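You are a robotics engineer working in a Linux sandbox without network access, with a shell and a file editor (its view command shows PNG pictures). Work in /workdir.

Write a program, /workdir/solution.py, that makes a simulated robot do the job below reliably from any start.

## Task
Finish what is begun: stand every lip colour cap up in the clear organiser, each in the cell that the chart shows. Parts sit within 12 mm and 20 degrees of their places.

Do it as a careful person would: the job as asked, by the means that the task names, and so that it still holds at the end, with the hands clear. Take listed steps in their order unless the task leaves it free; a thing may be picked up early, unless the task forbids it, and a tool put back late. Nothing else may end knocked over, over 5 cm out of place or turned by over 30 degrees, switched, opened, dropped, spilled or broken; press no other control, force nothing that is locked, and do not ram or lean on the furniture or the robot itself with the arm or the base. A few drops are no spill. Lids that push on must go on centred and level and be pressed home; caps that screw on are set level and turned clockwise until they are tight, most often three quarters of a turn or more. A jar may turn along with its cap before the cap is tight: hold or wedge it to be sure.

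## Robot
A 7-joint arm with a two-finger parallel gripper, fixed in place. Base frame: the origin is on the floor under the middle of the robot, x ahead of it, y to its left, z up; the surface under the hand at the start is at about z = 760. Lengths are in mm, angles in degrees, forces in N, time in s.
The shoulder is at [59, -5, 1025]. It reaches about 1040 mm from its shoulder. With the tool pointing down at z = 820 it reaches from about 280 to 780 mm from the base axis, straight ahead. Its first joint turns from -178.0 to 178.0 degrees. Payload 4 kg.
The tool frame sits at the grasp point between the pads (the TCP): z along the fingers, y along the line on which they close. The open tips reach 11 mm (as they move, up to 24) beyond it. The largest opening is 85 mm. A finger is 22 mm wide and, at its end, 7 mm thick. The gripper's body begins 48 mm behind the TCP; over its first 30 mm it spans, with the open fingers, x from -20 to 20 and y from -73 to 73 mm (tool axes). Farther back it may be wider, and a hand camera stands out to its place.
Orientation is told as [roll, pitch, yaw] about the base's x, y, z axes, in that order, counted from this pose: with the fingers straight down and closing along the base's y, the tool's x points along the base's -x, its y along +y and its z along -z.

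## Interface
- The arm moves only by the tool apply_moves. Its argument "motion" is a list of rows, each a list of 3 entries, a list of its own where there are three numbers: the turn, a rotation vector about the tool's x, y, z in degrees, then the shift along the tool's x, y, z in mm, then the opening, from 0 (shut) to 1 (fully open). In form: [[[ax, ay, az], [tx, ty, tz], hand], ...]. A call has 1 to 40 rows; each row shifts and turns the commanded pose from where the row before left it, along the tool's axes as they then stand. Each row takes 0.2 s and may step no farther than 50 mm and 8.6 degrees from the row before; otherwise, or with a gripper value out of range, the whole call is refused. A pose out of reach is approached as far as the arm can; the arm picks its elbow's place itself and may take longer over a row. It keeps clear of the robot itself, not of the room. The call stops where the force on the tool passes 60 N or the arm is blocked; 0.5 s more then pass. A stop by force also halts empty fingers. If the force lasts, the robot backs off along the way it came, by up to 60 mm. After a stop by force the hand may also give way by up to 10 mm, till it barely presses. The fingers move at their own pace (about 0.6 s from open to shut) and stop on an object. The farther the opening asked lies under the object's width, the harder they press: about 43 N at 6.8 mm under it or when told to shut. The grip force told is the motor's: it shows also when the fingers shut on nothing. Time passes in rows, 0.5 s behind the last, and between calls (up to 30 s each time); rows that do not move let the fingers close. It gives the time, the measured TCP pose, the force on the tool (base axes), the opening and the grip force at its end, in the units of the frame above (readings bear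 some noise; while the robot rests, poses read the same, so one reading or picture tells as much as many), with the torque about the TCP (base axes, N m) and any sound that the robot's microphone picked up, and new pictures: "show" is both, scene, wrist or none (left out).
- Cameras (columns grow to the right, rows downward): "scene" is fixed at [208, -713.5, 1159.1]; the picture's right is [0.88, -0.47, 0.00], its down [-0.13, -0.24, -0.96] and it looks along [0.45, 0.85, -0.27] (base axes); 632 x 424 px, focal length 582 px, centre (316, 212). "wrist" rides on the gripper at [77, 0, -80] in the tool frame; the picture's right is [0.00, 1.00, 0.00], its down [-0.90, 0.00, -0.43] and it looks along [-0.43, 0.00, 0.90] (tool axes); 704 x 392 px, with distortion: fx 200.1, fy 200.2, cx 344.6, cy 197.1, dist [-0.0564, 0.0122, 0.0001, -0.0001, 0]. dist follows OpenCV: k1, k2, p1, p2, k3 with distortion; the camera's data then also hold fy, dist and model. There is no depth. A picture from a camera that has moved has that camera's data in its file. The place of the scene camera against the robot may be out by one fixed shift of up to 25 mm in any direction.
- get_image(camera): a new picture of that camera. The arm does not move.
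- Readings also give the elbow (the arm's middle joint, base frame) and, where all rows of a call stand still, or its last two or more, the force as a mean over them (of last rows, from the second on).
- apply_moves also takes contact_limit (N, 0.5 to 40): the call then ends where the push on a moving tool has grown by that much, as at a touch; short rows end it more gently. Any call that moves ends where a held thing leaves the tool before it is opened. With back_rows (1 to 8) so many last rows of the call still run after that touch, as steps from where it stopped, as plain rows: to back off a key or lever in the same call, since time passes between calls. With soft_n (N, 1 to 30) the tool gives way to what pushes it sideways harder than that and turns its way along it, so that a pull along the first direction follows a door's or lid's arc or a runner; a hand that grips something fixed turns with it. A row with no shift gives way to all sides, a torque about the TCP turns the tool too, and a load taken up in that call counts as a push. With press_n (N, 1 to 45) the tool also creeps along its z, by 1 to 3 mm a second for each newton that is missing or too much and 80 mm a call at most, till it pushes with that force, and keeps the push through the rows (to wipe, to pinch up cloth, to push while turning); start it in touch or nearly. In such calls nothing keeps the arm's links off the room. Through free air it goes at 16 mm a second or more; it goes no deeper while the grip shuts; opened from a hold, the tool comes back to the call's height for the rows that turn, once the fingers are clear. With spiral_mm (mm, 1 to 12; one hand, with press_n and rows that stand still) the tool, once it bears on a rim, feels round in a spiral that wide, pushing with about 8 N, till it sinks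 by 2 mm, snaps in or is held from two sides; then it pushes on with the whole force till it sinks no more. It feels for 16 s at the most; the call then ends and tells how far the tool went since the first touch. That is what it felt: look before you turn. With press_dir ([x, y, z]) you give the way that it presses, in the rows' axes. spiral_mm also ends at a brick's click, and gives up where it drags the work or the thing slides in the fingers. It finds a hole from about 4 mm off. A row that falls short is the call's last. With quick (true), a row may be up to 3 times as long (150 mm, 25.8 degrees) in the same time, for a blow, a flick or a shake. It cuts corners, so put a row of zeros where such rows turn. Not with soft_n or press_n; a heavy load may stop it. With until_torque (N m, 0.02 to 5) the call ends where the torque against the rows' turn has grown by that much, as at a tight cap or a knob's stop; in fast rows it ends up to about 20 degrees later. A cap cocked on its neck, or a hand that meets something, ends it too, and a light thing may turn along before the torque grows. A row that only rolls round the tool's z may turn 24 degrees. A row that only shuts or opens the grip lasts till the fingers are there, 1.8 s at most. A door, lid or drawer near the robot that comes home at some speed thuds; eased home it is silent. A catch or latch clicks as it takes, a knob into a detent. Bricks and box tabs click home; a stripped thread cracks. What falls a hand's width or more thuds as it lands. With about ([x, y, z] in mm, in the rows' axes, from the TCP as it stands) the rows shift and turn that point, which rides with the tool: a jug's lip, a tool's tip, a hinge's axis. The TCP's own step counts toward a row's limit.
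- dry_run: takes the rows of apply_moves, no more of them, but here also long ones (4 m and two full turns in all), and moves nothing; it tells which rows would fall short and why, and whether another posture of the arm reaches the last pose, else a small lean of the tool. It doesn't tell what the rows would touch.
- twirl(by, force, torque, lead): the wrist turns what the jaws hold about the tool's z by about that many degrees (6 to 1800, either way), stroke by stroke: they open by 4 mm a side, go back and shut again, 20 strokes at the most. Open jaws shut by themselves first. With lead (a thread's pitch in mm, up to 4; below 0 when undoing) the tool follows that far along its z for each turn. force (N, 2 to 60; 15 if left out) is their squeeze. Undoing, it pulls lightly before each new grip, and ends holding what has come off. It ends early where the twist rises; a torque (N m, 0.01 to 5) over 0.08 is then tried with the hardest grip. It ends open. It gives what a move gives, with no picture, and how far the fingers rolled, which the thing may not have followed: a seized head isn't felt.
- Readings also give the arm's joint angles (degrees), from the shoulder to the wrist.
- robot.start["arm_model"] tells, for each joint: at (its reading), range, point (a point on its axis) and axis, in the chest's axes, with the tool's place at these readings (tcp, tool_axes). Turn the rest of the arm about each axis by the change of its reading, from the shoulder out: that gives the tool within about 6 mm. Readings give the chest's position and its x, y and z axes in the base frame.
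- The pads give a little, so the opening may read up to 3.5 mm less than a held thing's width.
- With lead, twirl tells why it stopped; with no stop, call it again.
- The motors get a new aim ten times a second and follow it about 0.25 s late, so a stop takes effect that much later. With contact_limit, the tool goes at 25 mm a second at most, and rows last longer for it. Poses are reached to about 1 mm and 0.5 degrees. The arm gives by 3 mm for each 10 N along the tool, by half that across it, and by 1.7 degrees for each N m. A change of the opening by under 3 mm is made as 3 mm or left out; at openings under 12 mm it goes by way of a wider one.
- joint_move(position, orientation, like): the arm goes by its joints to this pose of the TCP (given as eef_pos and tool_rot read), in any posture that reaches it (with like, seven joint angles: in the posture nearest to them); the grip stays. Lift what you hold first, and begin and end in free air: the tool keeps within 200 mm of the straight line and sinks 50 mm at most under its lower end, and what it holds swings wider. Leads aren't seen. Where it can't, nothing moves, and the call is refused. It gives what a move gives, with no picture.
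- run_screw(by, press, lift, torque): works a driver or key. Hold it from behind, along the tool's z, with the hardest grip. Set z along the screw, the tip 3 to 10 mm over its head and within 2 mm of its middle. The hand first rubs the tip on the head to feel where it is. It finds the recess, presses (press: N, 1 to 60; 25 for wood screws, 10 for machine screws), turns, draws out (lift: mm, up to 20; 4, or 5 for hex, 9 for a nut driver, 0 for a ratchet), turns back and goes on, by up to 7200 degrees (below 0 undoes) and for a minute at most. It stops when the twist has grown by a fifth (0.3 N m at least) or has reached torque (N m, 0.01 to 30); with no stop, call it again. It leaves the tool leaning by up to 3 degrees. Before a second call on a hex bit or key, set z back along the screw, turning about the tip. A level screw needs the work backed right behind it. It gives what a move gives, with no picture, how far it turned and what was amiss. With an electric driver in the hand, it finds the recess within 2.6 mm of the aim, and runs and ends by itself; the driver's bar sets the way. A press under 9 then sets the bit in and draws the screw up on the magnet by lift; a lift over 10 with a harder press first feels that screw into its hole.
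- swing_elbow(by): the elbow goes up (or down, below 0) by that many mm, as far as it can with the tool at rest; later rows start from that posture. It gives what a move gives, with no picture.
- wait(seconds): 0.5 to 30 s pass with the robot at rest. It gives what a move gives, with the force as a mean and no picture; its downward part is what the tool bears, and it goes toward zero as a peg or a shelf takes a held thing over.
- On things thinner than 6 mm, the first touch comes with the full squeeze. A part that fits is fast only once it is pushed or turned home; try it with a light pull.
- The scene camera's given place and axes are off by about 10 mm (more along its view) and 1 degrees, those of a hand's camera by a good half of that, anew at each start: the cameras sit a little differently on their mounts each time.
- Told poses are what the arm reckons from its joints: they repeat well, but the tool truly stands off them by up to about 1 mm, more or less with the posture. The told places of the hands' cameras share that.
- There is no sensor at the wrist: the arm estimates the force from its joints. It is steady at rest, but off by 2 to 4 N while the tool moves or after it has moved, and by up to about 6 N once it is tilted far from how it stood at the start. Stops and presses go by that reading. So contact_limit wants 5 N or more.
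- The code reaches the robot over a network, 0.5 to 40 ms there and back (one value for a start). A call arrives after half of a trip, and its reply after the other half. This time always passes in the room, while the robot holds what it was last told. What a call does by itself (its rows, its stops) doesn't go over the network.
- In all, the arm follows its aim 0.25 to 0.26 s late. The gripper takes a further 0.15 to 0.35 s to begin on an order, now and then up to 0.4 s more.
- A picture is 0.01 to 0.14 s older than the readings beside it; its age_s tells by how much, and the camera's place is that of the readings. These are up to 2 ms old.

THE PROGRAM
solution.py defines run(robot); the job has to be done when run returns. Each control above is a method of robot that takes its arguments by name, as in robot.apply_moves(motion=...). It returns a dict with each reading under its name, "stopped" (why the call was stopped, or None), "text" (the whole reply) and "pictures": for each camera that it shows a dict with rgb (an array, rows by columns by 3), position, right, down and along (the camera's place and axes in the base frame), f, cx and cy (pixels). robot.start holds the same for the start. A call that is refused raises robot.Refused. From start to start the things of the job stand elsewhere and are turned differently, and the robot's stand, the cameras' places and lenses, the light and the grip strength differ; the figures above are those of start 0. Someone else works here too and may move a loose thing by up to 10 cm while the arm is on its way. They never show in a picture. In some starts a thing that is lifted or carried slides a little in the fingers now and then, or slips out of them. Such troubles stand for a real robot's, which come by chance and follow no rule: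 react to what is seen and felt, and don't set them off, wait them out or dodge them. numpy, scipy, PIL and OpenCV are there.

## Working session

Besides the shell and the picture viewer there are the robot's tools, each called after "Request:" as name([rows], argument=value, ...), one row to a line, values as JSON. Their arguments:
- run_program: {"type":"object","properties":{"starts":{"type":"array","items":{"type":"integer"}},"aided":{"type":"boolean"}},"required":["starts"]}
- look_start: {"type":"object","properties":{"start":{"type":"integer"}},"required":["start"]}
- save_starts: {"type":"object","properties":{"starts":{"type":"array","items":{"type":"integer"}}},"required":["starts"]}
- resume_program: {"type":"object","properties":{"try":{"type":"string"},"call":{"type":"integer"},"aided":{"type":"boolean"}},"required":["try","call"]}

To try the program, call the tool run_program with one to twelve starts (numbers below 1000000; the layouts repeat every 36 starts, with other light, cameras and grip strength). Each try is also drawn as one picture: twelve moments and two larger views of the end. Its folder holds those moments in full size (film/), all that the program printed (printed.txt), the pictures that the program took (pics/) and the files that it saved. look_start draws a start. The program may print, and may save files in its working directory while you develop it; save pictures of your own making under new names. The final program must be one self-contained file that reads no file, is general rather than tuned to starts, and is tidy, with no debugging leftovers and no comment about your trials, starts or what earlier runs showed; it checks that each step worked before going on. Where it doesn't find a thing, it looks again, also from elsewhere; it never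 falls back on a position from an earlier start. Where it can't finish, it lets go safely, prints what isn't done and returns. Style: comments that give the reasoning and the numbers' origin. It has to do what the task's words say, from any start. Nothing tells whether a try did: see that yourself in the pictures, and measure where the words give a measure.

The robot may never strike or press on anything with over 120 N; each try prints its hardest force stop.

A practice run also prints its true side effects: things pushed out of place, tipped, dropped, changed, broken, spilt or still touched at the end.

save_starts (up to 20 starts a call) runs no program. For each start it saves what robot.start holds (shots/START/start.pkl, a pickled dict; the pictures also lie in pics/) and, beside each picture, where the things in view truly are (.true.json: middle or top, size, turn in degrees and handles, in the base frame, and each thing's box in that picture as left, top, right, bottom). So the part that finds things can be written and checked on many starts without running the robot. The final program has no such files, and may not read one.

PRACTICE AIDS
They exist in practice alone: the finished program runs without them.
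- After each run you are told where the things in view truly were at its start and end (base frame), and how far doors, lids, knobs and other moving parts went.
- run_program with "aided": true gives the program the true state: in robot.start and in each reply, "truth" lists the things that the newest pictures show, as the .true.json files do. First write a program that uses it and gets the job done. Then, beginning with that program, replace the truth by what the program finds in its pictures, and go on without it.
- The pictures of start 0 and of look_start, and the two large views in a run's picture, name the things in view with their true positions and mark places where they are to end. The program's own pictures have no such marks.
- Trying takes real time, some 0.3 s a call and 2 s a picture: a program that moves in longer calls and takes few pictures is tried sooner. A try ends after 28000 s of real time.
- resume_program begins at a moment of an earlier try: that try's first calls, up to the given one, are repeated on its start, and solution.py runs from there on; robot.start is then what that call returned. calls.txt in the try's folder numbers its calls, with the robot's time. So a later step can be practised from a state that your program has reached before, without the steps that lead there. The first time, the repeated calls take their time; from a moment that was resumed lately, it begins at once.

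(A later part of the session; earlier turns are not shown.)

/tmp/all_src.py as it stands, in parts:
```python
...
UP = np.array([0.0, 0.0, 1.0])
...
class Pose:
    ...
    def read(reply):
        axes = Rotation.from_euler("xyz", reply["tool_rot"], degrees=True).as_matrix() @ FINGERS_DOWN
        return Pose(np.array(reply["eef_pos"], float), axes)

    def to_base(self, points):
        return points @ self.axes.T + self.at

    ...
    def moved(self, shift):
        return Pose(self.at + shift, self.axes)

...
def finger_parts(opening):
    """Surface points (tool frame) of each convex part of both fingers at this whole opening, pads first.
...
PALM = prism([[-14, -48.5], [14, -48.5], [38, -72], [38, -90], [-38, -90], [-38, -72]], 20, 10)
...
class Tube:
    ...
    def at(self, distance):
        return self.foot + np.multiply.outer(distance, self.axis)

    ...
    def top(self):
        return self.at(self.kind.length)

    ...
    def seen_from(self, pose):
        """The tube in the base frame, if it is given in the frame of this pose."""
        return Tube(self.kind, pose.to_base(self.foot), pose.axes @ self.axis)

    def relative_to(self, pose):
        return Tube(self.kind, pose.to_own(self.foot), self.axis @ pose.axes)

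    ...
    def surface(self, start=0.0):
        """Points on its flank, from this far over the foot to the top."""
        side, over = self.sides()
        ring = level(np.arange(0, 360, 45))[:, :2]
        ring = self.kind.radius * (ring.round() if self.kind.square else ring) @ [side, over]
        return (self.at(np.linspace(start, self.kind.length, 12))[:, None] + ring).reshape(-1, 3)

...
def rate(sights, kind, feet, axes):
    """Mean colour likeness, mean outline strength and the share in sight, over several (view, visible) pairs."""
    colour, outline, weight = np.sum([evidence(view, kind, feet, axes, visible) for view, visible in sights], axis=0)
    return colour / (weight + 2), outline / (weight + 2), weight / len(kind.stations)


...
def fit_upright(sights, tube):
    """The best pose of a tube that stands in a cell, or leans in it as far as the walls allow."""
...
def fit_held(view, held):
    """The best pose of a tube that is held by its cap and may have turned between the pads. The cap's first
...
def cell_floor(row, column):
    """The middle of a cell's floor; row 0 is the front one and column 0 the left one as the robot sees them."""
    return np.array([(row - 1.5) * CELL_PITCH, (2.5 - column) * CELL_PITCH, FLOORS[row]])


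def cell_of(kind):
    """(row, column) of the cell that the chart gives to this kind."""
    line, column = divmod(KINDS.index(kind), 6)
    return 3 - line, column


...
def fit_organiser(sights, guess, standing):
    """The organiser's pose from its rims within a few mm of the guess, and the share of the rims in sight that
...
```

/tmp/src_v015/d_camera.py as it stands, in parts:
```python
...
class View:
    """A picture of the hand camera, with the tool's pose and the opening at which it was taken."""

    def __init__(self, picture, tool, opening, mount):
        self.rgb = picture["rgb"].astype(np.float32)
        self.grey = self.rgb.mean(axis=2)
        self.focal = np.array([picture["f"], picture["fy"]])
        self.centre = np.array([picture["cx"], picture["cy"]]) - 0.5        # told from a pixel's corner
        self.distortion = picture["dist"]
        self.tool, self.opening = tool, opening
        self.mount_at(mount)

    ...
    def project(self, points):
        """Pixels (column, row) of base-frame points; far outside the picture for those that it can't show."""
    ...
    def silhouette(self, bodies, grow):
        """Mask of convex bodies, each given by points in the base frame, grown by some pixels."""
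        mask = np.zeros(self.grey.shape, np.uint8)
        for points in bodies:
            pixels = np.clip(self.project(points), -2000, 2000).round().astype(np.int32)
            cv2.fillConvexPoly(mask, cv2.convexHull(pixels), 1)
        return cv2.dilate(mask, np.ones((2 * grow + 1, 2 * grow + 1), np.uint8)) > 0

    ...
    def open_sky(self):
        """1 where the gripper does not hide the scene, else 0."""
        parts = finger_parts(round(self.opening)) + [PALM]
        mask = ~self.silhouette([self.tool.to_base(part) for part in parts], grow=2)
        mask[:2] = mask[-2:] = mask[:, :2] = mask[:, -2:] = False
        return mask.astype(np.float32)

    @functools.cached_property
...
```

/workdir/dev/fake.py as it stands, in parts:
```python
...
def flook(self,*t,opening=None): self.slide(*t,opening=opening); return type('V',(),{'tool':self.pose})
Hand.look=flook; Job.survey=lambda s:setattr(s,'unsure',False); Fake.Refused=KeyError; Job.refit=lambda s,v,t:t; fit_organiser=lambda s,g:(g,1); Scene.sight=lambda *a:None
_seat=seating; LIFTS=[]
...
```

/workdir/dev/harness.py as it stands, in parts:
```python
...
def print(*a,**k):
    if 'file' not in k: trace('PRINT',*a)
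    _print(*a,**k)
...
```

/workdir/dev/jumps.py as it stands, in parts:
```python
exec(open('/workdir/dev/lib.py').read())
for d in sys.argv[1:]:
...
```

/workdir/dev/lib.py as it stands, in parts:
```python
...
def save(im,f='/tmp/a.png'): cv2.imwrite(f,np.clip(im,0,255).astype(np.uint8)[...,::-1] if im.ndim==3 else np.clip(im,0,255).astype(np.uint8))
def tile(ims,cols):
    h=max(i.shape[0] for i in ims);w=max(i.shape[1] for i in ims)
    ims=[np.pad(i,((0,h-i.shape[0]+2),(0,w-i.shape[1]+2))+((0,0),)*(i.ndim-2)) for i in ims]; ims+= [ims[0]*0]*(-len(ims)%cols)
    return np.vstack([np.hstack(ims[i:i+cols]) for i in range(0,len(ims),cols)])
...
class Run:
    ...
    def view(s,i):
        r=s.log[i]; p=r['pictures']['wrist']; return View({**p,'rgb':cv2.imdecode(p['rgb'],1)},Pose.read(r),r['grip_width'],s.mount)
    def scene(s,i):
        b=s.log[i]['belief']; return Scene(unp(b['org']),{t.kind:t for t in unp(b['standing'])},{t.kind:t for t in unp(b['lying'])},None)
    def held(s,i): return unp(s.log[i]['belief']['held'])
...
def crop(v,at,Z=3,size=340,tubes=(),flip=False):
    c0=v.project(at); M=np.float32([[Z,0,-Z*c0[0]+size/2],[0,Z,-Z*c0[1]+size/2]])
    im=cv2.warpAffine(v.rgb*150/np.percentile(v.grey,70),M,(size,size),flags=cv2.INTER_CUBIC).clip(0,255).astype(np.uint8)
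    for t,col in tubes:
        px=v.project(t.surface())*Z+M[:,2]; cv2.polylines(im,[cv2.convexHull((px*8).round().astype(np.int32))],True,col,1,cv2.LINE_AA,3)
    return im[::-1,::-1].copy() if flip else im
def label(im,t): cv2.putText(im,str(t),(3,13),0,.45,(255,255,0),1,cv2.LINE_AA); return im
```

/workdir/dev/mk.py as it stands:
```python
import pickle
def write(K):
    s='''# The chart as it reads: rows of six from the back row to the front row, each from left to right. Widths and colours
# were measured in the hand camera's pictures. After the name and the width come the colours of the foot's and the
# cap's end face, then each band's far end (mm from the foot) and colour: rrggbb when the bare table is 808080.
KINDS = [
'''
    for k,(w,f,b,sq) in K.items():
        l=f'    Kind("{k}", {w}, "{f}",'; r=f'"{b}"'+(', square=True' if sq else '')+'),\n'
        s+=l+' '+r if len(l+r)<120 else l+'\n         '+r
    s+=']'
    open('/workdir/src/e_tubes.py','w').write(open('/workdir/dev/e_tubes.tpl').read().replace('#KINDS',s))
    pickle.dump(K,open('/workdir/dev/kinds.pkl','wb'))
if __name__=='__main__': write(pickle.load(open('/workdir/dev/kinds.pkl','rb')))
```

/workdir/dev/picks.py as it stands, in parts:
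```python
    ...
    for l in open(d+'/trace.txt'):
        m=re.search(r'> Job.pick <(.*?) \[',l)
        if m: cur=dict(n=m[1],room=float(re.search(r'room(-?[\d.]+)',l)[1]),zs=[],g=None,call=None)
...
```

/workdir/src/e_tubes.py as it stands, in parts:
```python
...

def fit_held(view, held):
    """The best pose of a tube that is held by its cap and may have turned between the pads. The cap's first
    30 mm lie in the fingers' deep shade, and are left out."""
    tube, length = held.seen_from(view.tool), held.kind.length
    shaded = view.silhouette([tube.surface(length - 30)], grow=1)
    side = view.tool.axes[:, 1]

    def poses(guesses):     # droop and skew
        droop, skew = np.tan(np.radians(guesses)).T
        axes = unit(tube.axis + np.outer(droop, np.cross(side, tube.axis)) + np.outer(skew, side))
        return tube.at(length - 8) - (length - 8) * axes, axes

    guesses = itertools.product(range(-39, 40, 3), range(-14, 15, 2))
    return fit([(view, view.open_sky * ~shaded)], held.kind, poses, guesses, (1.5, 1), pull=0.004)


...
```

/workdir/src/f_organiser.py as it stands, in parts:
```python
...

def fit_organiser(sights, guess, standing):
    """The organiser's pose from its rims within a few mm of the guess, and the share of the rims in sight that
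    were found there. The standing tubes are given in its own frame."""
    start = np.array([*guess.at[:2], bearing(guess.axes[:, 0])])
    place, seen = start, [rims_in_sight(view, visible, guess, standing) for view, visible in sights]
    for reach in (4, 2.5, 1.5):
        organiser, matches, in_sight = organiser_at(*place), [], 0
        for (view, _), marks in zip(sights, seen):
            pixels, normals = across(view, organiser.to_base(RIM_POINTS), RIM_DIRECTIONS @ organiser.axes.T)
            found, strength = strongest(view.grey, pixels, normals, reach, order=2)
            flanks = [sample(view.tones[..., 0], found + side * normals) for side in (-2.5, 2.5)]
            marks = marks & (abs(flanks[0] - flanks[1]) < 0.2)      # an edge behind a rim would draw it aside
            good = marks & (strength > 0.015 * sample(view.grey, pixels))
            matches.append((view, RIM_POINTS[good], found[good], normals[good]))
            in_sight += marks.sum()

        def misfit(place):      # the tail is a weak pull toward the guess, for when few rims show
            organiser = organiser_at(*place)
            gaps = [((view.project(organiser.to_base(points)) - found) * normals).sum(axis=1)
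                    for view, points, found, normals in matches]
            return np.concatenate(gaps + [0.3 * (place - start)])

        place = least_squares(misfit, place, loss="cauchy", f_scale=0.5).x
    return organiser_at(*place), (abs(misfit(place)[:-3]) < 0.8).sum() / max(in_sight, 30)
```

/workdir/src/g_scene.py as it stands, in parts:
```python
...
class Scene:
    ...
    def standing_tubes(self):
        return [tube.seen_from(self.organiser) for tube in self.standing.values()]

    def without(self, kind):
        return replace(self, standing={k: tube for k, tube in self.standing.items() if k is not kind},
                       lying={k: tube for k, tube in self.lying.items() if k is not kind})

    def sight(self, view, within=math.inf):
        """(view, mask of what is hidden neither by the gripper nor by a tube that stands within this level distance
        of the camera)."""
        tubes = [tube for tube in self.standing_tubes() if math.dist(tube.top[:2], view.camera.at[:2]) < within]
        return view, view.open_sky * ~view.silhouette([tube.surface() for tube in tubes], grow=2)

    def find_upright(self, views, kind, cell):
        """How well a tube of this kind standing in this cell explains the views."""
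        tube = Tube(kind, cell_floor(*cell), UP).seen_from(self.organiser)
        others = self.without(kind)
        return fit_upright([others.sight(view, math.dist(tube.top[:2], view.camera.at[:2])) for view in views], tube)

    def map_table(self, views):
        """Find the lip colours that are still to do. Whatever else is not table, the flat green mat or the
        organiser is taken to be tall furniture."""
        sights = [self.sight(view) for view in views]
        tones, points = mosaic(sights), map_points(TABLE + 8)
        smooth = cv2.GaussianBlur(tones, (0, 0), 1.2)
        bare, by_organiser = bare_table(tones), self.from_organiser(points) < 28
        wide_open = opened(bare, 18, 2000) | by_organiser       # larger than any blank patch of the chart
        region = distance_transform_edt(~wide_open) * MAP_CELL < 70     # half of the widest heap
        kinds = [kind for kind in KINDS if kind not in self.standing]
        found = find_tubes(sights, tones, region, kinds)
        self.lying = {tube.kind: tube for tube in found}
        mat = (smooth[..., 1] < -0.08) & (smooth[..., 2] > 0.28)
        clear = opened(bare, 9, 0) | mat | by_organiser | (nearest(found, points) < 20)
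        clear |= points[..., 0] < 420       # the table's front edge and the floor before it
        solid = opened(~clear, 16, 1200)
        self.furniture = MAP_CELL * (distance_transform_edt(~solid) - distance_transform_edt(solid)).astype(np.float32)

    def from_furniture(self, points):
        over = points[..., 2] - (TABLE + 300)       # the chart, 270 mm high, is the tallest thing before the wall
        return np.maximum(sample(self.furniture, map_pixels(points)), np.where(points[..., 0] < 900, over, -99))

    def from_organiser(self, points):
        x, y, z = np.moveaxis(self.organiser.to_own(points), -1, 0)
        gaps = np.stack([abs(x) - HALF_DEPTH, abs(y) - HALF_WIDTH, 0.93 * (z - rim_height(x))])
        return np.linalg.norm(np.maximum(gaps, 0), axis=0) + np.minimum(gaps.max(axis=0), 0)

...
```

```bash
cd /workdir; python - <<'E'
p='src/g_scene.py'; s=open(p).read()
a=s.index('    def sight('); b=s.index('    def map_table(')
s=s[:a]+'''    def sight(self, view, within=math.inf):
        """(view, mask of what is hidden neither by the hand nor by a tube that stands within this level distance
        of the camera)."""
        tubes = [tube for tube in self.standing_tubes() if math.dist(tube.top[:2], view.camera.at[:2]) < within]
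        return view, view.open_sky * ~view.silhouette([tube.surface() for tube in tubes], grow=2)

    def sights_of(self, views, tube):
        """The views with masks of what hides this standing tube."""
        others = self.without(tube.kind)
        return [others.sight(view, math.dist(tube.top[:2], view.camera.at[:2])) for view in views]

    def find_upright(self, views, kind, cell):
        """The best match for a tube of this kind in this cell."""
        tube = Tube(kind, cell_floor(*cell), UP).seen_from(self.organiser)
        return fit_upright(self.sights_of(views, tube), tube)

    def agreement(self, views):
        """The mean colour likeness of what shows of the standing tubes."""
        ratings = np.array([rate(self.sights_of(views, tube), tube.kind, tube.foot[None], tube.axis[None])
                            for tube in self.standing_tubes()])[..., 0]
        return ratings[:, 0] @ ratings[:, 2] / (ratings[:, 2].sum() + 0.1)

    def find_organiser(self, views, guess, step):
        """Refit the organiser at the guess or, failing that, a step beside it. The rims give the exact pose, but
        look alike from cell to cell; the standing tubes tell which cell is which."""
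        sights, options = [(view, view.open_sky) for view in views], []
        for shift in itertools.product((0, -step, step), repeat=2):
            organiser, share = fit_organiser(sights, guess.moved(guess.axes[:, :2] @ shift), self.standing.values())
            near = sorted(views, key=lambda view: math.dist(view.camera.at, organiser.at))[:3]
            if share > 0.35 and (agreement := replace(self, organiser=organiser).agreement(near)) > 0.5:
                options.append((share + agreement, organiser))
                if share > 0.75:
                    break
        if options:
            self.organiser = max(options, key=lambda option: option[0])[1]
        return bool(options)

'''+s[b:]
open(p,'w').write(s)
p='src/d_camera.py'; s=open(p).read()
s=s.replace('''with the tool's pose and the opening at which it was taken."""

    def __init__(self, picture, tool, opening, mount):''','''with the tool's pose, the opening and the held tube at that moment."""

    def __init__(self, picture, tool, opening, mount, held=None):''').replace("self.tool, self.opening = tool, opening\n","self.tool, self.opening, self.held = tool, opening, held\n")
s=s.replace('''        """1 where the gripper does not hide the scene, else 0."""
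        parts = finger_parts(round(self.opening)) + [PALM]
        mask = ~self.silhouette([self.tool.to_base(part) for part in parts], grow=2)
        mask[:2] = mask[-2:] = mask[:, :2] = mask[:, -2:] = False
        return mask.astype(np.float32)
''','''        """1 where neither the gripper nor what it holds hides the scene, else 0."""
        return self.past_hand([self.held.surface()] if self.held else [])

    def past_hand(self, bodies):
        """1 where neither the gripper nor these bodies (tool frame) hide the scene, else 0."""
        parts = finger_parts(round(self.opening)) + [PALM] + bodies
        mask = ~self.silhouette([self.tool.to_base(part) for part in parts], grow=2)
        mask[:2] = mask[-2:] = mask[:, :2] = mask[:, -2:] = False
        return mask.astype(np.float32)
''')
open(p,'w').write(s)
p='dev/e_tubes.tpl'; s=open(p).read()
s=s.replace("def fit_held(view, held):","def fit_held(view):").replace('''    tube, length = held.seen_from(view.tool), held.kind.length
    shaded = view.silhouette([tube.surface(length - 30)], grow=1)
    side = view.tool.axes[:, 1]
''','''    tube, length, side = view.held.seen_from(view.tool), view.held.kind.length, view.tool.axes[:, 1]
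''').replace("[(view, view.open_sky * ~shaded)], held.kind","[(view, view.past_hand([view.held.surface(length - 30)]))], tube.kind")
open(p,'w').write(s)
p='dev/lib.py'; s=open(p).read()
s=s.replace("r['grip_width'],s.mount)","r['grip_width'],s.mount,s.held(i) if 'belief' in r else None)"); open(p,'w').write(s)
E
python dev/mk.py; cat > /tmp/t.py <<'E'
exec(open('/workdir/dev/lib.py').read())
for d in sys.argv[1:]:
    R=Run(d); print(d); A=[]
    for i,n,a,r in [e for e in R.ev if e[1]=='fit_organiser' and e[0]<715]:
        if 'belief' not in R.log[i]: continue
        S=R.scene(i); ctx=R.log[i]['belief']['ctx']; V=[R.view(j) for j in range(i-6,i+1)] if ctx[-1]=='Job.survey' else [R.view(i)]
        if a[1].at[0]!=S.organiser.at[0]: continue
        V=sorted(V,key=lambda v:math.dist(v.camera.at,S.organiser.at))[:3]
        A.append([len(V)]+[replace(S,organiser=S.organiser.moved(np.array(m))).agreement(V) for m in([0,0,0],[12,0,0],[0,12,0],[25,0,0],[0,25,0],[-60,-60,0])])
    A=np.array(A)
    for n in(1,3): B=A[A[:,0]==n]; print(n,len(B),'true',np.sort(B[:,1])[[0,1,-1]],'max wrong',B[:,2:].max(0))
    H=[];U=[]
    for i,n,a,r in R.ev:
        if (n=='seating' or n=='Job.pick' and r and abs(Pose.read(R.log[i]).axes[2,2])<.6) and i<700:
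            v=R.view(i); t=v.held.seen_from(v.tool); m=fit_held(v); o=m.tube.relative_to(v.tool); dv=v.project(m.tube.foot)-v.project(t.foot)
            H.append((i,t.kind.name[:8],n[:5],round(m.colour,2),round(m.outline,2),dv.round(1)))
        if n=='seating':
            j=next(p for p in R.pics if p>i and R.held(p) is None); w=R.view(j); S=R.scene(j); k=R.held(i).kind; m=S.find_upright([w],k,cell_of(k))
            neg=[(S.find_upright([w],o,cell_of(o)),o) for o in KINDS if o not in S.standing and max(abs(np.subtract(cell_of(o),cell_of(k))))==1]
            neg=max(neg,key=lambda x:x[0].score,default=None)
            U.append('%d %s c%.2f o%.2f s%.2f lean%.0f'%(j,k.name[:8],m.colour,m.outline,m.share,np.degrees(np.arccos(m.tube.axis[2])))+(' | neg %s c%.2f o%.2f'%(neg[1].name[:8],neg[0].colour,neg[0].outline) if neg else ''))
    dv=np.array([h[5] for h in H]); print('held n',len(H),'colour min',sorted(h[3] for h in H)[:4],'dv mean',np.median(dv,0)); print([h for h in H if abs(h[5][0])>2 or abs(h[5][1])>4 or h[3]<.55])
    print(*U,sep='\n')
E
export OMP_NUM_THREADS=1; python /tmp/t.py 015_start100 > /tmp/o1 2>&1 & python /tmp/t.py 015_start101 015_start13 > /tmp/o2 2>&1; wait; cat /tmp/o1 /tmp/o2 | sed 's/np.float64//g;s/array//g'
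```

```text
015_start100
1 19 true [0.54 0.56 0.88] max wrong [0.62 0.42 0.47 0.37 0.35]
3 5 true [0.46 0.52 0.64] max wrong [0.45 0.42 0.38 0.39 0.33]
held n 37 colour min [(0.53), (0.58), (0.61), (0.62)] dv mean [-0.5  0.7]
[(98, 'short, b', 'Job.p', (0.71), (0.83), ([-4.1,  1.8])), (103, 'short, b', 'seati', (0.65), (0.86), ([-2.9,  1.8])), (135, 'long, bl', 'seati', (0.63), (0.83), ([4.1, 1.7])), (198, 'long, al', 'Job.p', (0.86), (0.99), ([ 3.3, 21.4])), (203, 'long, al', 'seati', (0.88), (0.84), ([2.8, 1.2])), (215, 'dark red', 'Job.p', (0.58), (0.79), ([3.5, 1.3])), (220, 'dark red', 'seati', (0.53), (1.08), ([1.5, 2.5])), (232, 'mauve, p', 'Job.p', (0.78), (1.05), ([-2.1,  1.3])), (421, 'red, sil', 'Job.p', (0.74), (0.72), ([7.2, 1.8])), (426, 'red, sil', 'seati', (0.74), (0.78), ([7.2, 2.3])), (565, 'square p', 'seati', (0.87), (0.78), ([-6.7, -0.6])), (589, 'brown, g', 'Job.p', (0.74), (1.43), ([-2.2,  0.8]))]
46 square b c0.88 o1.07 s1.04 lean1 | neg slim whi c0.92 o0.55
106 short, b c0.58 o1.13 s1.05 lean4 | neg long, bl c0.15 o1.14
138 long, bl c0.57 o1.27 s1.04 lean2 | neg dark red c0.26 o1.22
173 slim whi c0.90 o0.96 s1.04 lean1 | neg cream, c c0.66 o0.67
206 long, al c0.80 o0.96 s1.04 lean2 | neg cream, c c0.65 o0.64
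223 dark red c0.62 o1.16 s1.03 lean1 | neg red stri c0.49 o0.62
240 mauve, p c0.63 o1.31 s1.03 lean0 | neg red stri c0.48 o0.80
320 red stri c0.73 o0.92 s1.05 lean2 | neg flowers  c0.22 o0.87
337 cream, c c0.85 o0.90 s1.05 lean1 | neg pale pin c0.24 o0.84
367 coral an c0.65 o1.40 s1.04 lean2 | neg peach, l c0.41 o0.45
382 flowers  c0.74 o1.15 s1.04 lean4 | neg square p c0.23 o0.89
399 all purp c0.79 o1.24 s1.04 lean0 | neg red, sil c0.40 o0.79
429 red, sil c0.76 o0.96 s1.04 lean3 | neg lilac ca c0.30 o0.84
458 pale pin c0.74 o0.94 s1.06 lean1 | neg lilac ca c0.30 o0.87
490 black li c0.64 o1.68 s1.06 lean2
523 peach, l c0.75 o0.99 s1.06 lean1 | neg square p c0.29 o0.75
540 lilac ca c0.73 o0.94 s1.05 lean7
568 square p c0.70 o1.09 s1.05 lean1 | neg brown, g c0.17 o1.05
015_start101
1 20 true [0.58 0.59 0.81] max wrong [0.63 0.39 0.47 0.36 0.33]
3 4 true [0.5  0.52 0.59] max wrong [0.41 0.44 0.32 0.38 0.36]
held n 38 colour min [(0.41), (0.54), (0.57), (0.6)] dv mean [-0.4   0.35]
[(121, 'short, b', 'Job.p', (0.69), (0.87), ([-2.6,  1.2])), (125, 'short, b', 'seati', (0.54), (0.98), ([-2.3,  0.4])), (194, 'long, bl', 'seati', (0.6), (0.68), ([3.8, 0.5])), (255, 'long, al', 'seati', (0.87), (0.9), ([3.1, 1. ])), (267, 'dark red', 'Job.p', (0.61), (0.83), ([-2.8, -1. ])), (272, 'dark red', 'seati', (0.41), (1.14), ([ 0.9, -0. ])), (462, 'flowers ', 'Job.p', (0.79), (1.53), ([2.4, 0. ])), (511, 'red, sil', 'seati', (0.69), (0.81), ([7.1, 1.1])), (540, 'pale pin', 'seati', (0.69), (0.83), ([5.3, 2.8])), (673, 'square p', 'seati', (0.8), (0.82), ([-5.1, -0.5]))]
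44 square b c0.85 o1.05 s1.04 lean0 | neg slim whi c0.86 o0.68
128 short, b c0.54 o1.35 s1.05 lean5 | neg red, sil c0.44 o0.78
197 long, bl c0.57 o1.27 s1.04 lean4 | neg dark red c0.28 o1.19
225 slim whi c0.86 o1.10 s1.04 lean1 | neg cream, c c0.63 o0.96
258 long, al c0.84 o0.71 s1.04 lean4 | neg cream, c c0.64 o0.89
275 dark red c0.55 o1.11 s1.03 lean1 | neg red stri c0.47 o0.76
292 mauve, p c0.57 o1.44 s1.03 lean0 | neg red stri c0.47 o0.90
345 red stri c0.74 o1.17 s1.05 lean4 | neg flowers  c0.38 o0.65
407 cream, c c0.84 o1.16 s1.05 lean2 | neg pale pin c0.26 o0.94
453 coral an c0.61 o1.55 s1.04 lean2 | neg peach, l c0.43 o0.59
470 flowers  c0.70 o1.41 s1.03 lean3 | neg square p c0.39 o0.95
498 all purp c0.75 o1.21 s1.03 lean1 | neg peach, l c0.37 o0.86
514 red, sil c0.68 o1.00 s1.04 lean4 | neg lilac ca c0.30 o0.96
543 pale pin c0.74 o1.16 s1.05 lean2 | neg lilac ca c0.43 o0.66
558 black li c0.63 o1.86 s1.06 lean1
604 peach, l c0.77 o1.17 s1.04 lean1 | neg square p c0.41 o0.94
632 lilac ca c0.70 o1.11 s1.05 lean3
676 square p c0.74 o1.13 s1.05 lean2 | neg brown, g c0.17 o1.09
015_start13
1 14 true [0.3  0.36 0.81] max wrong [0.59 0.42 0.44 0.37 0.35]
3 18 true [0.32 0.41 0.53] max wrong [0.42 0.48 0.34 0.45 0.37]
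held n 27 colour min [(0.56), (0.57), (0.58), (0.59)] dv mean [0.5 0.1]
[(121, 'short, b', 'seati', (0.62), (0.92), ([2.9, 1.8])), (164, 'long, bl', 'seati', (0.56), (0.81), ([ 3.7, -1. ])), (223, 'long, al', 'seati', (0.85), (1.03), ([2.9, 1.1])), (235, 'dark red', 'Job.p', (0.57), (0.76), ([-6.7, -1. ])), (240, 'dark red', 'seati', (0.59), (1.03), ([-2.6,  0. ])), (265, 'mauve, p', 'Job.p', (0.73), (1.12), ([7.8, 0.8])), (270, 'mauve, p', 'seati', (0.77), (1.31), ([6.3, 0.1])), (355, 'red stri', 'seati', (0.75), (0.9), ([5.5, 0.5])), (588, 'flowers ', 'Job.p', (0.7), (1.19), ([ 2.3, 13.1])), (621, 'red, sil', 'Job.p', (0.72), (0.72), ([11. , -0.2])), (625, 'red, sil', 'seati', (0.64), (0.87), ([18.3, -0.1]))]
38 square b c0.89 o1.23 s1.04 lean0 | neg slim whi c0.90 o0.53
124 short, b c0.58 o0.94 s1.05 lean4 | neg long, bl c0.24 o0.89
167 long, bl c0.58 o1.19 s1.04 lean2 | neg dark red c0.22 o1.15
195 slim whi c0.90 o1.16 s1.04 lean1 | neg cream, c c0.67 o0.84
226 long, al c0.80 o1.07 s1.04 lean2 | neg cream, c c0.66 o0.58
243 dark red c0.69 o1.15 s1.03 lean2 | neg red stri c0.49 o0.75
273 mauve, p c0.68 o1.33 s1.03 lean0 | neg red stri c0.52 o0.67
358 red stri c0.75 o1.02 s1.04 lean0 | neg flowers  c0.26 o0.69
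374 cream, c c0.82 o1.19 s1.05 lean1 | neg red, sil c0.33 o0.77
595 flowers  c0.63 o1.30 s1.04 lean2 | neg square p c0.27 o0.78
612 all purp c0.78 o1.18 s1.03 lean0 | neg red, sil c0.39 o0.59
632 red, sil c0.79 o0.59 s1.04 lean19 | neg pale pin c0.47 o1.02
665 pale pin c0.00 o0.00 s0.00 lean0 | neg black li c0.00 o0.00
```

```bash
cd /workdir; cat > /tmp/t.py <<'E'
exec(open('/workdir/dev/lib.py').read())
ims=[]
for d,I in (('015_start100',(98,135,198,215,421,426,565)),('015_start101',(272,540)),('015_start13',(235,265,270,355,588))):
    R=Run(d)
    for i in I:
        v=R.view(i); t=v.held.seen_from(v.tool); m=fit_held(v)
        im=crop(v,t.at(t.kind.length*.55),2.2,330,[(t,(0,255,0)),(m.tube,(255,0,255))],True)[:,70:260].copy(); ims.append(label(im,i))
save(tile(ims,7))
E
python /tmp/t.py
```

```text
(no output)
```

View /tmp/a.png

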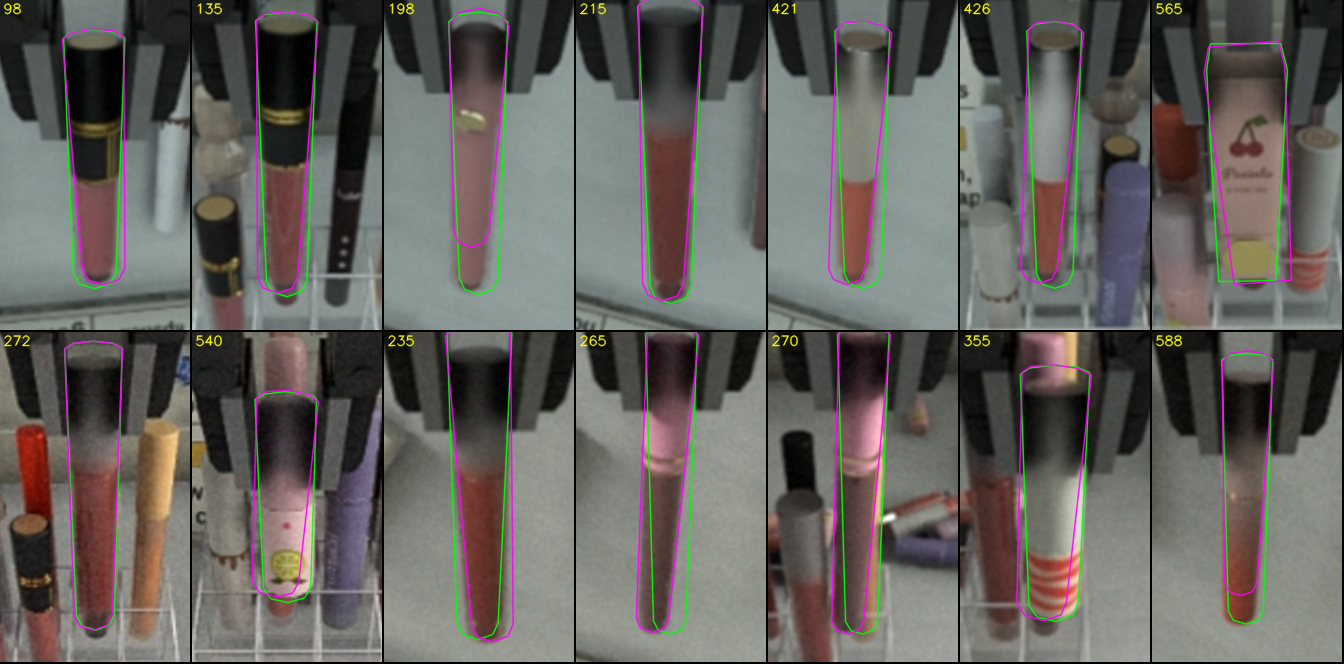

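```bash
cd /workdir; ls; ls src dev; wc -l src/*.py; cat src/a_head.py src/b_geometry.py src/c_hand.py
```

```text
dev
mont.py
pics
runs
shots
solution.py
src
start0
tab.py
dev:
ba.py
build.py
cache.py
calls.py
corr.pkl
e_tubes.tpl
evalfind.py
exp_base.py
fake.py
fing.pkl
fing.py
forces.py
found0.pkl
found1.pkl
geo.py
harness.py
jumps.py
kinds.pkl
learn.py
lib.py
mk.py
mounts.pkl
org.pkl
orgfit.py
picks.py
simjob.py
survey_main.py
th19.pkl
tr.sh

src:
a_head.py
b_geometry.py
c_hand.py
d_camera.py
e_tubes.py
f_organiser.py
g_scene.py
h_grips.py
i_hand.py
j_job.py
   18 src/a_head.py
  118 src/b_geometry.py
   57 src/c_hand.py
  160 src/d_camera.py
  392 src/e_tubes.py
  106 src/f_organiser.py
  104 src/g_scene.py
  176 src/h_grips.py
  126 src/i_hand.py
  202 src/j_job.py
 1459 total
"""Stand every lip colour cap up in its cell of the clear organiser.

Lengths are in mm, angles in degrees and forces in N, in the robot's base frame unless said otherwise.
"""
import functools
import itertools
import math
from dataclasses import dataclass, replace
from typing import NamedTuple

import cv2
import numpy as np
from scipy.ndimage import distance_transform_edt, gaussian_filter1d, map_coordinates
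from scipy.optimize import least_squares, milp
from scipy.spatial.transform import Rotation

TABLE = 760.0
UP = np.array([0.0, 0.0, 1.0])
# ---------------------------------------------------------------- poses and the arm

FINGERS_DOWN = np.diag([-1.0, 1.0, -1.0])       # the tool's axes at roll, pitch, yaw = 0
UPPER_ARM, FOREARM, WRIST_TO_TCP = 420.8, 314.4, 309.5      # distances between the points of the arm's model
JOINT_LIMITS = np.array([175, 126, 175, 145, 175, 117, 175])


def turn(axis, degrees):
    """Rotation matrix (or a stack of them) about 'x', 'y' or 'z'."""
    angle = np.radians(degrees)
    i = "xyz".index(axis)
    j, k = (i + 1) % 3, (i + 2) % 3
    matrix = np.zeros(np.shape(angle) + (3, 3))
    matrix[..., i, i] = 1
    matrix[..., j, j] = matrix[..., k, k] = np.cos(angle)
    matrix[..., k, j] = np.sin(angle)
    matrix[..., j, k] = -np.sin(angle)
    return matrix


def level(heading):
    """Horizontal unit vector with this heading."""
    return turn("z", heading)[..., 0]


def bearing(vector):
    return math.degrees(math.atan2(vector[1], vector[0]))


def wrap(angle):
    return (angle + 180) % 360 - 180


def unit(vector):
    return vector / np.linalg.norm(vector, axis=-1, keepdims=True)


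def attitude(yaw, pitch=0.0, roll=0.0):
    """Tool axes: at yaw 0 the camera is on the robot's side, pitch > 0 swings the fingers toward the camera's
    side, and roll leans the hand about the level line between the pads."""
    return turn("z", yaw) @ turn("x", roll) @ turn("y", pitch) @ FINGERS_DOWN


@dataclass
class Pose:
    at: np.ndarray
    axes: np.ndarray

    @staticmethod
    def read(reply):
        axes = Rotation.from_euler("xyz", reply["tool_rot"], degrees=True).as_matrix() @ FINGERS_DOWN
        return Pose(np.array(reply["eef_pos"], float), axes)

    def to_base(self, points):
        return points @ self.axes.T + self.at

    def to_own(self, points):
        return (points - self.at) @ self.axes

    def moved(self, shift):
        return Pose(self.at + shift, self.axes)

    def near(self, other, distance, degrees):
        cosine = ((self.axes * other.axes).sum() - 1) / 2
        return math.dist(self.at, other.at) < distance and cosine > math.cos(math.radians(degrees))


class Arm:
    """Shoulder, elbow and wrist as ideal ball, hinge and ball. That is true to about 2 degrees: enough to choose
    a posture, which the robot then solves exactly."""

    def __init__(self, start):
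        points = np.array(start["arm_model"]["point"])
        self.shoulder = np.array(start["chest position"]) + [points[0, 0], points[0, 1], points[1, 2]]

    def forward(self, joints):
        """The tool's pose, the elbow and the wrist at these joint angles."""
        upper = turn("z", joints[0]) @ turn("y", joints[1])
        lower = upper @ turn("z", -joints[2]) @ turn("y", joints[3])
        tool = lower @ turn("z", -joints[4]) @ turn("y", joints[5]) @ turn("z", 180 - joints[6])
        elbow = self.shoulder + UPPER_ARM * upper[:, 2]
        wrist = elbow + FOREARM * lower[:, 2]
        return Pose(wrist + WRIST_TO_TCP * tool[:, 2], tool), elbow, wrist

    def posture(self, pose, near=None):
        """(joint angles, awkwardness) of the plainest elbow-up posture at this pose; None where there is none
        that leaves the joints 6 degrees of play."""
        reach = pose.at - WRIST_TO_TCP * pose.axes[:, 2] - self.shoulder
        span = np.linalg.norm(reach)
        if not 260 < span < 722:        # the elbow bends from 142 down to 22 degrees
            return None
        along = reach / span
        top = unit(UP - along * along[2])
        swivel = np.arange(-40, 41, 4.0)
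        out = np.outer(np.cos(np.radians(swivel)), top) + np.outer(np.sin(np.radians(swivel)), np.cross(along, top))
        ahead = (UPPER_ARM ** 2 - FOREARM ** 2 + span ** 2) / (2 * span)
        elbow = ahead * along + math.sqrt(UPPER_ARM ** 2 - ahead ** 2) * out
        side = np.where(elbow[:, :2] @ reach[:2] < 0, -1, 1)        # the upper arm may lean backward
        j1 = np.degrees(np.arctan2(side * elbow[:, 1], side * elbow[:, 0]))
        j2 = side * np.degrees(np.arccos(elbow[:, 2] / UPPER_ARM))
        upper = turn("z", j1) @ turn("y", j2)
        forearm = np.einsum("nji,nj->ni", upper, (reach - elbow) / FOREARM)
        j3 = -np.degrees(np.arctan2(forearm[:, 1], forearm[:, 0]))
        j4 = np.degrees(np.arccos(forearm[:, 2]))
        rest = (upper @ turn("z", -j3) @ turn("y", j4)).transpose(0, 2, 1) @ pose.axes
        options = []
        for flip in (1, -1):
            j5 = -np.degrees(np.arctan2(flip * rest[:, 1, 2], flip * rest[:, 0, 2]))
            j6 = flip * np.degrees(np.arccos(np.clip(rest[:, 2, 2], -1, 1)))
            j7 = wrap(180 - np.degrees(np.arctan2(flip * rest[:, 2, 1], -flip * rest[:, 2, 0])))
            options.append(np.stack([j1, j2, j3, j4, j5, j6, j7], axis=1))
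        options = np.concatenate(options)
        play = (JOINT_LIMITS - abs(options))[:, [0, 1, 2, 4, 5, 6]].min(axis=1)
        cost = (np.tile(swivel, 2) / 25) ** 2 + (options[:, 4] / 90) ** 2 + (np.maximum(0, 25 - play) / 12) ** 2
        cost[play < 6] = np.inf
        travel = 0 if near is None else abs(options - near).max(axis=1) / 150
        best = np.argmin(cost + travel)
        return (options[best], cost[best]) if np.isfinite(cost[best]) else None
# ---------------------------------------------------------------- the shape of the hand

PAD_HALF_WIDTH, PAD_THICKNESS = 11.0, 7.5


def tip_reach(opening):
    """How far the finger tips reach beyond the TCP: each finger swings on a 57.5 mm link, so 10.5 mm when open
    and 24 mm when nearly shut."""
    return math.sqrt(57.5 ** 2 - (opening / 2 - 5.7) ** 2) - 33.6


def prism(outline, half_width, spacing):
    """Points on the walls of a body with this (y, z) outline that spans x = +-half_width."""
    outline = np.array(outline, float)
    rim = np.concatenate([np.linspace(a, b, max(1, round(np.linalg.norm(b - a) / spacing)), endpoint=False)
                          for a, b in zip(outline, np.roll(outline, -1, axis=0))])
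    layers = np.linspace(-half_width, half_width, max(3, round(2 * half_width / spacing) + 1))
    return np.array([[x, y, z] for x in layers for y, z in rim])


def link(a, b, radius):
    """Outline of a bar with round ends between two pivots."""
    arc = radius * level(bearing(b - a) + np.linspace(-90, 90, 5))[:, :2]
    return np.concatenate([b + arc, a - arc])


@functools.lru_cache(maxsize=None)
def finger_parts(opening):
    """Surface points (tool frame) of each convex part of both fingers at this whole opening, pads first.
    The linkage was measured in the hand camera's pictures."""
    y, z = opening / 2, tip_reach(opening)
    knuckle_root, driver_root = np.array([13.2, -78.0]), np.array([30.6, -84.0])
    knuckle = np.array([y + 7.5, z - 44.5])
    heel = knuckle + [18.0, -6.5]
    driver = driver_root + 31.7 * level(bearing(knuckle - knuckle_root) - 56.7)[:2]
    back = y + PAD_THICKNESS
    half = [prism([[y, z], [back, z], [back, z - 37.5], [y, z - 37.5]], PAD_HALF_WIDTH, 3.7),
            prism([[back, z - 6], [y + 11, z - 8], [y + 13.4, z - 15], [y + 13.4, z - 41], [back, z - 41]], 6.7, 5),
            prism(link(knuckle, heel, 6), 6.7, 7), prism(link(heel, driver, 6), 12, 8),
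            prism(link(driver_root, driver, 7), 12, 12), prism(link(knuckle_root, knuckle, 6.5), 19.5, 10)]
    return [part * [1, side, 1] for part in half for side in (1, -1)]


def drum(radius, front, back):
    return np.array([radius * level(a) + z * UP for a in range(0, 360, 20) for z in np.arange(front, back, -15)])


PALM = prism([[-14, -48.5], [14, -48.5], [38, -72], [38, -90], [-38, -90], [-38, -72]], 20, 10)
# The gripper's base, the arm's last link, the plug opposite the camera, and the camera on its bracket.
HAND_BODY = np.concatenate([
    PALM, drum(39, -82, -140), drum(48, -140, -350),
    prism([[-16, -98], [16, -98], [16, -145], [-16, -145]], 12.5, 12) + [-42.5, 0, 0],
    prism([[-26, -70], [26, -70], [26, -135], [-26, -135]], 28, 14) + [85, 0, 0]])


def hand_points(opening):
    return np.concatenate(finger_parts(round(opening)) + [HAND_BODY])
```

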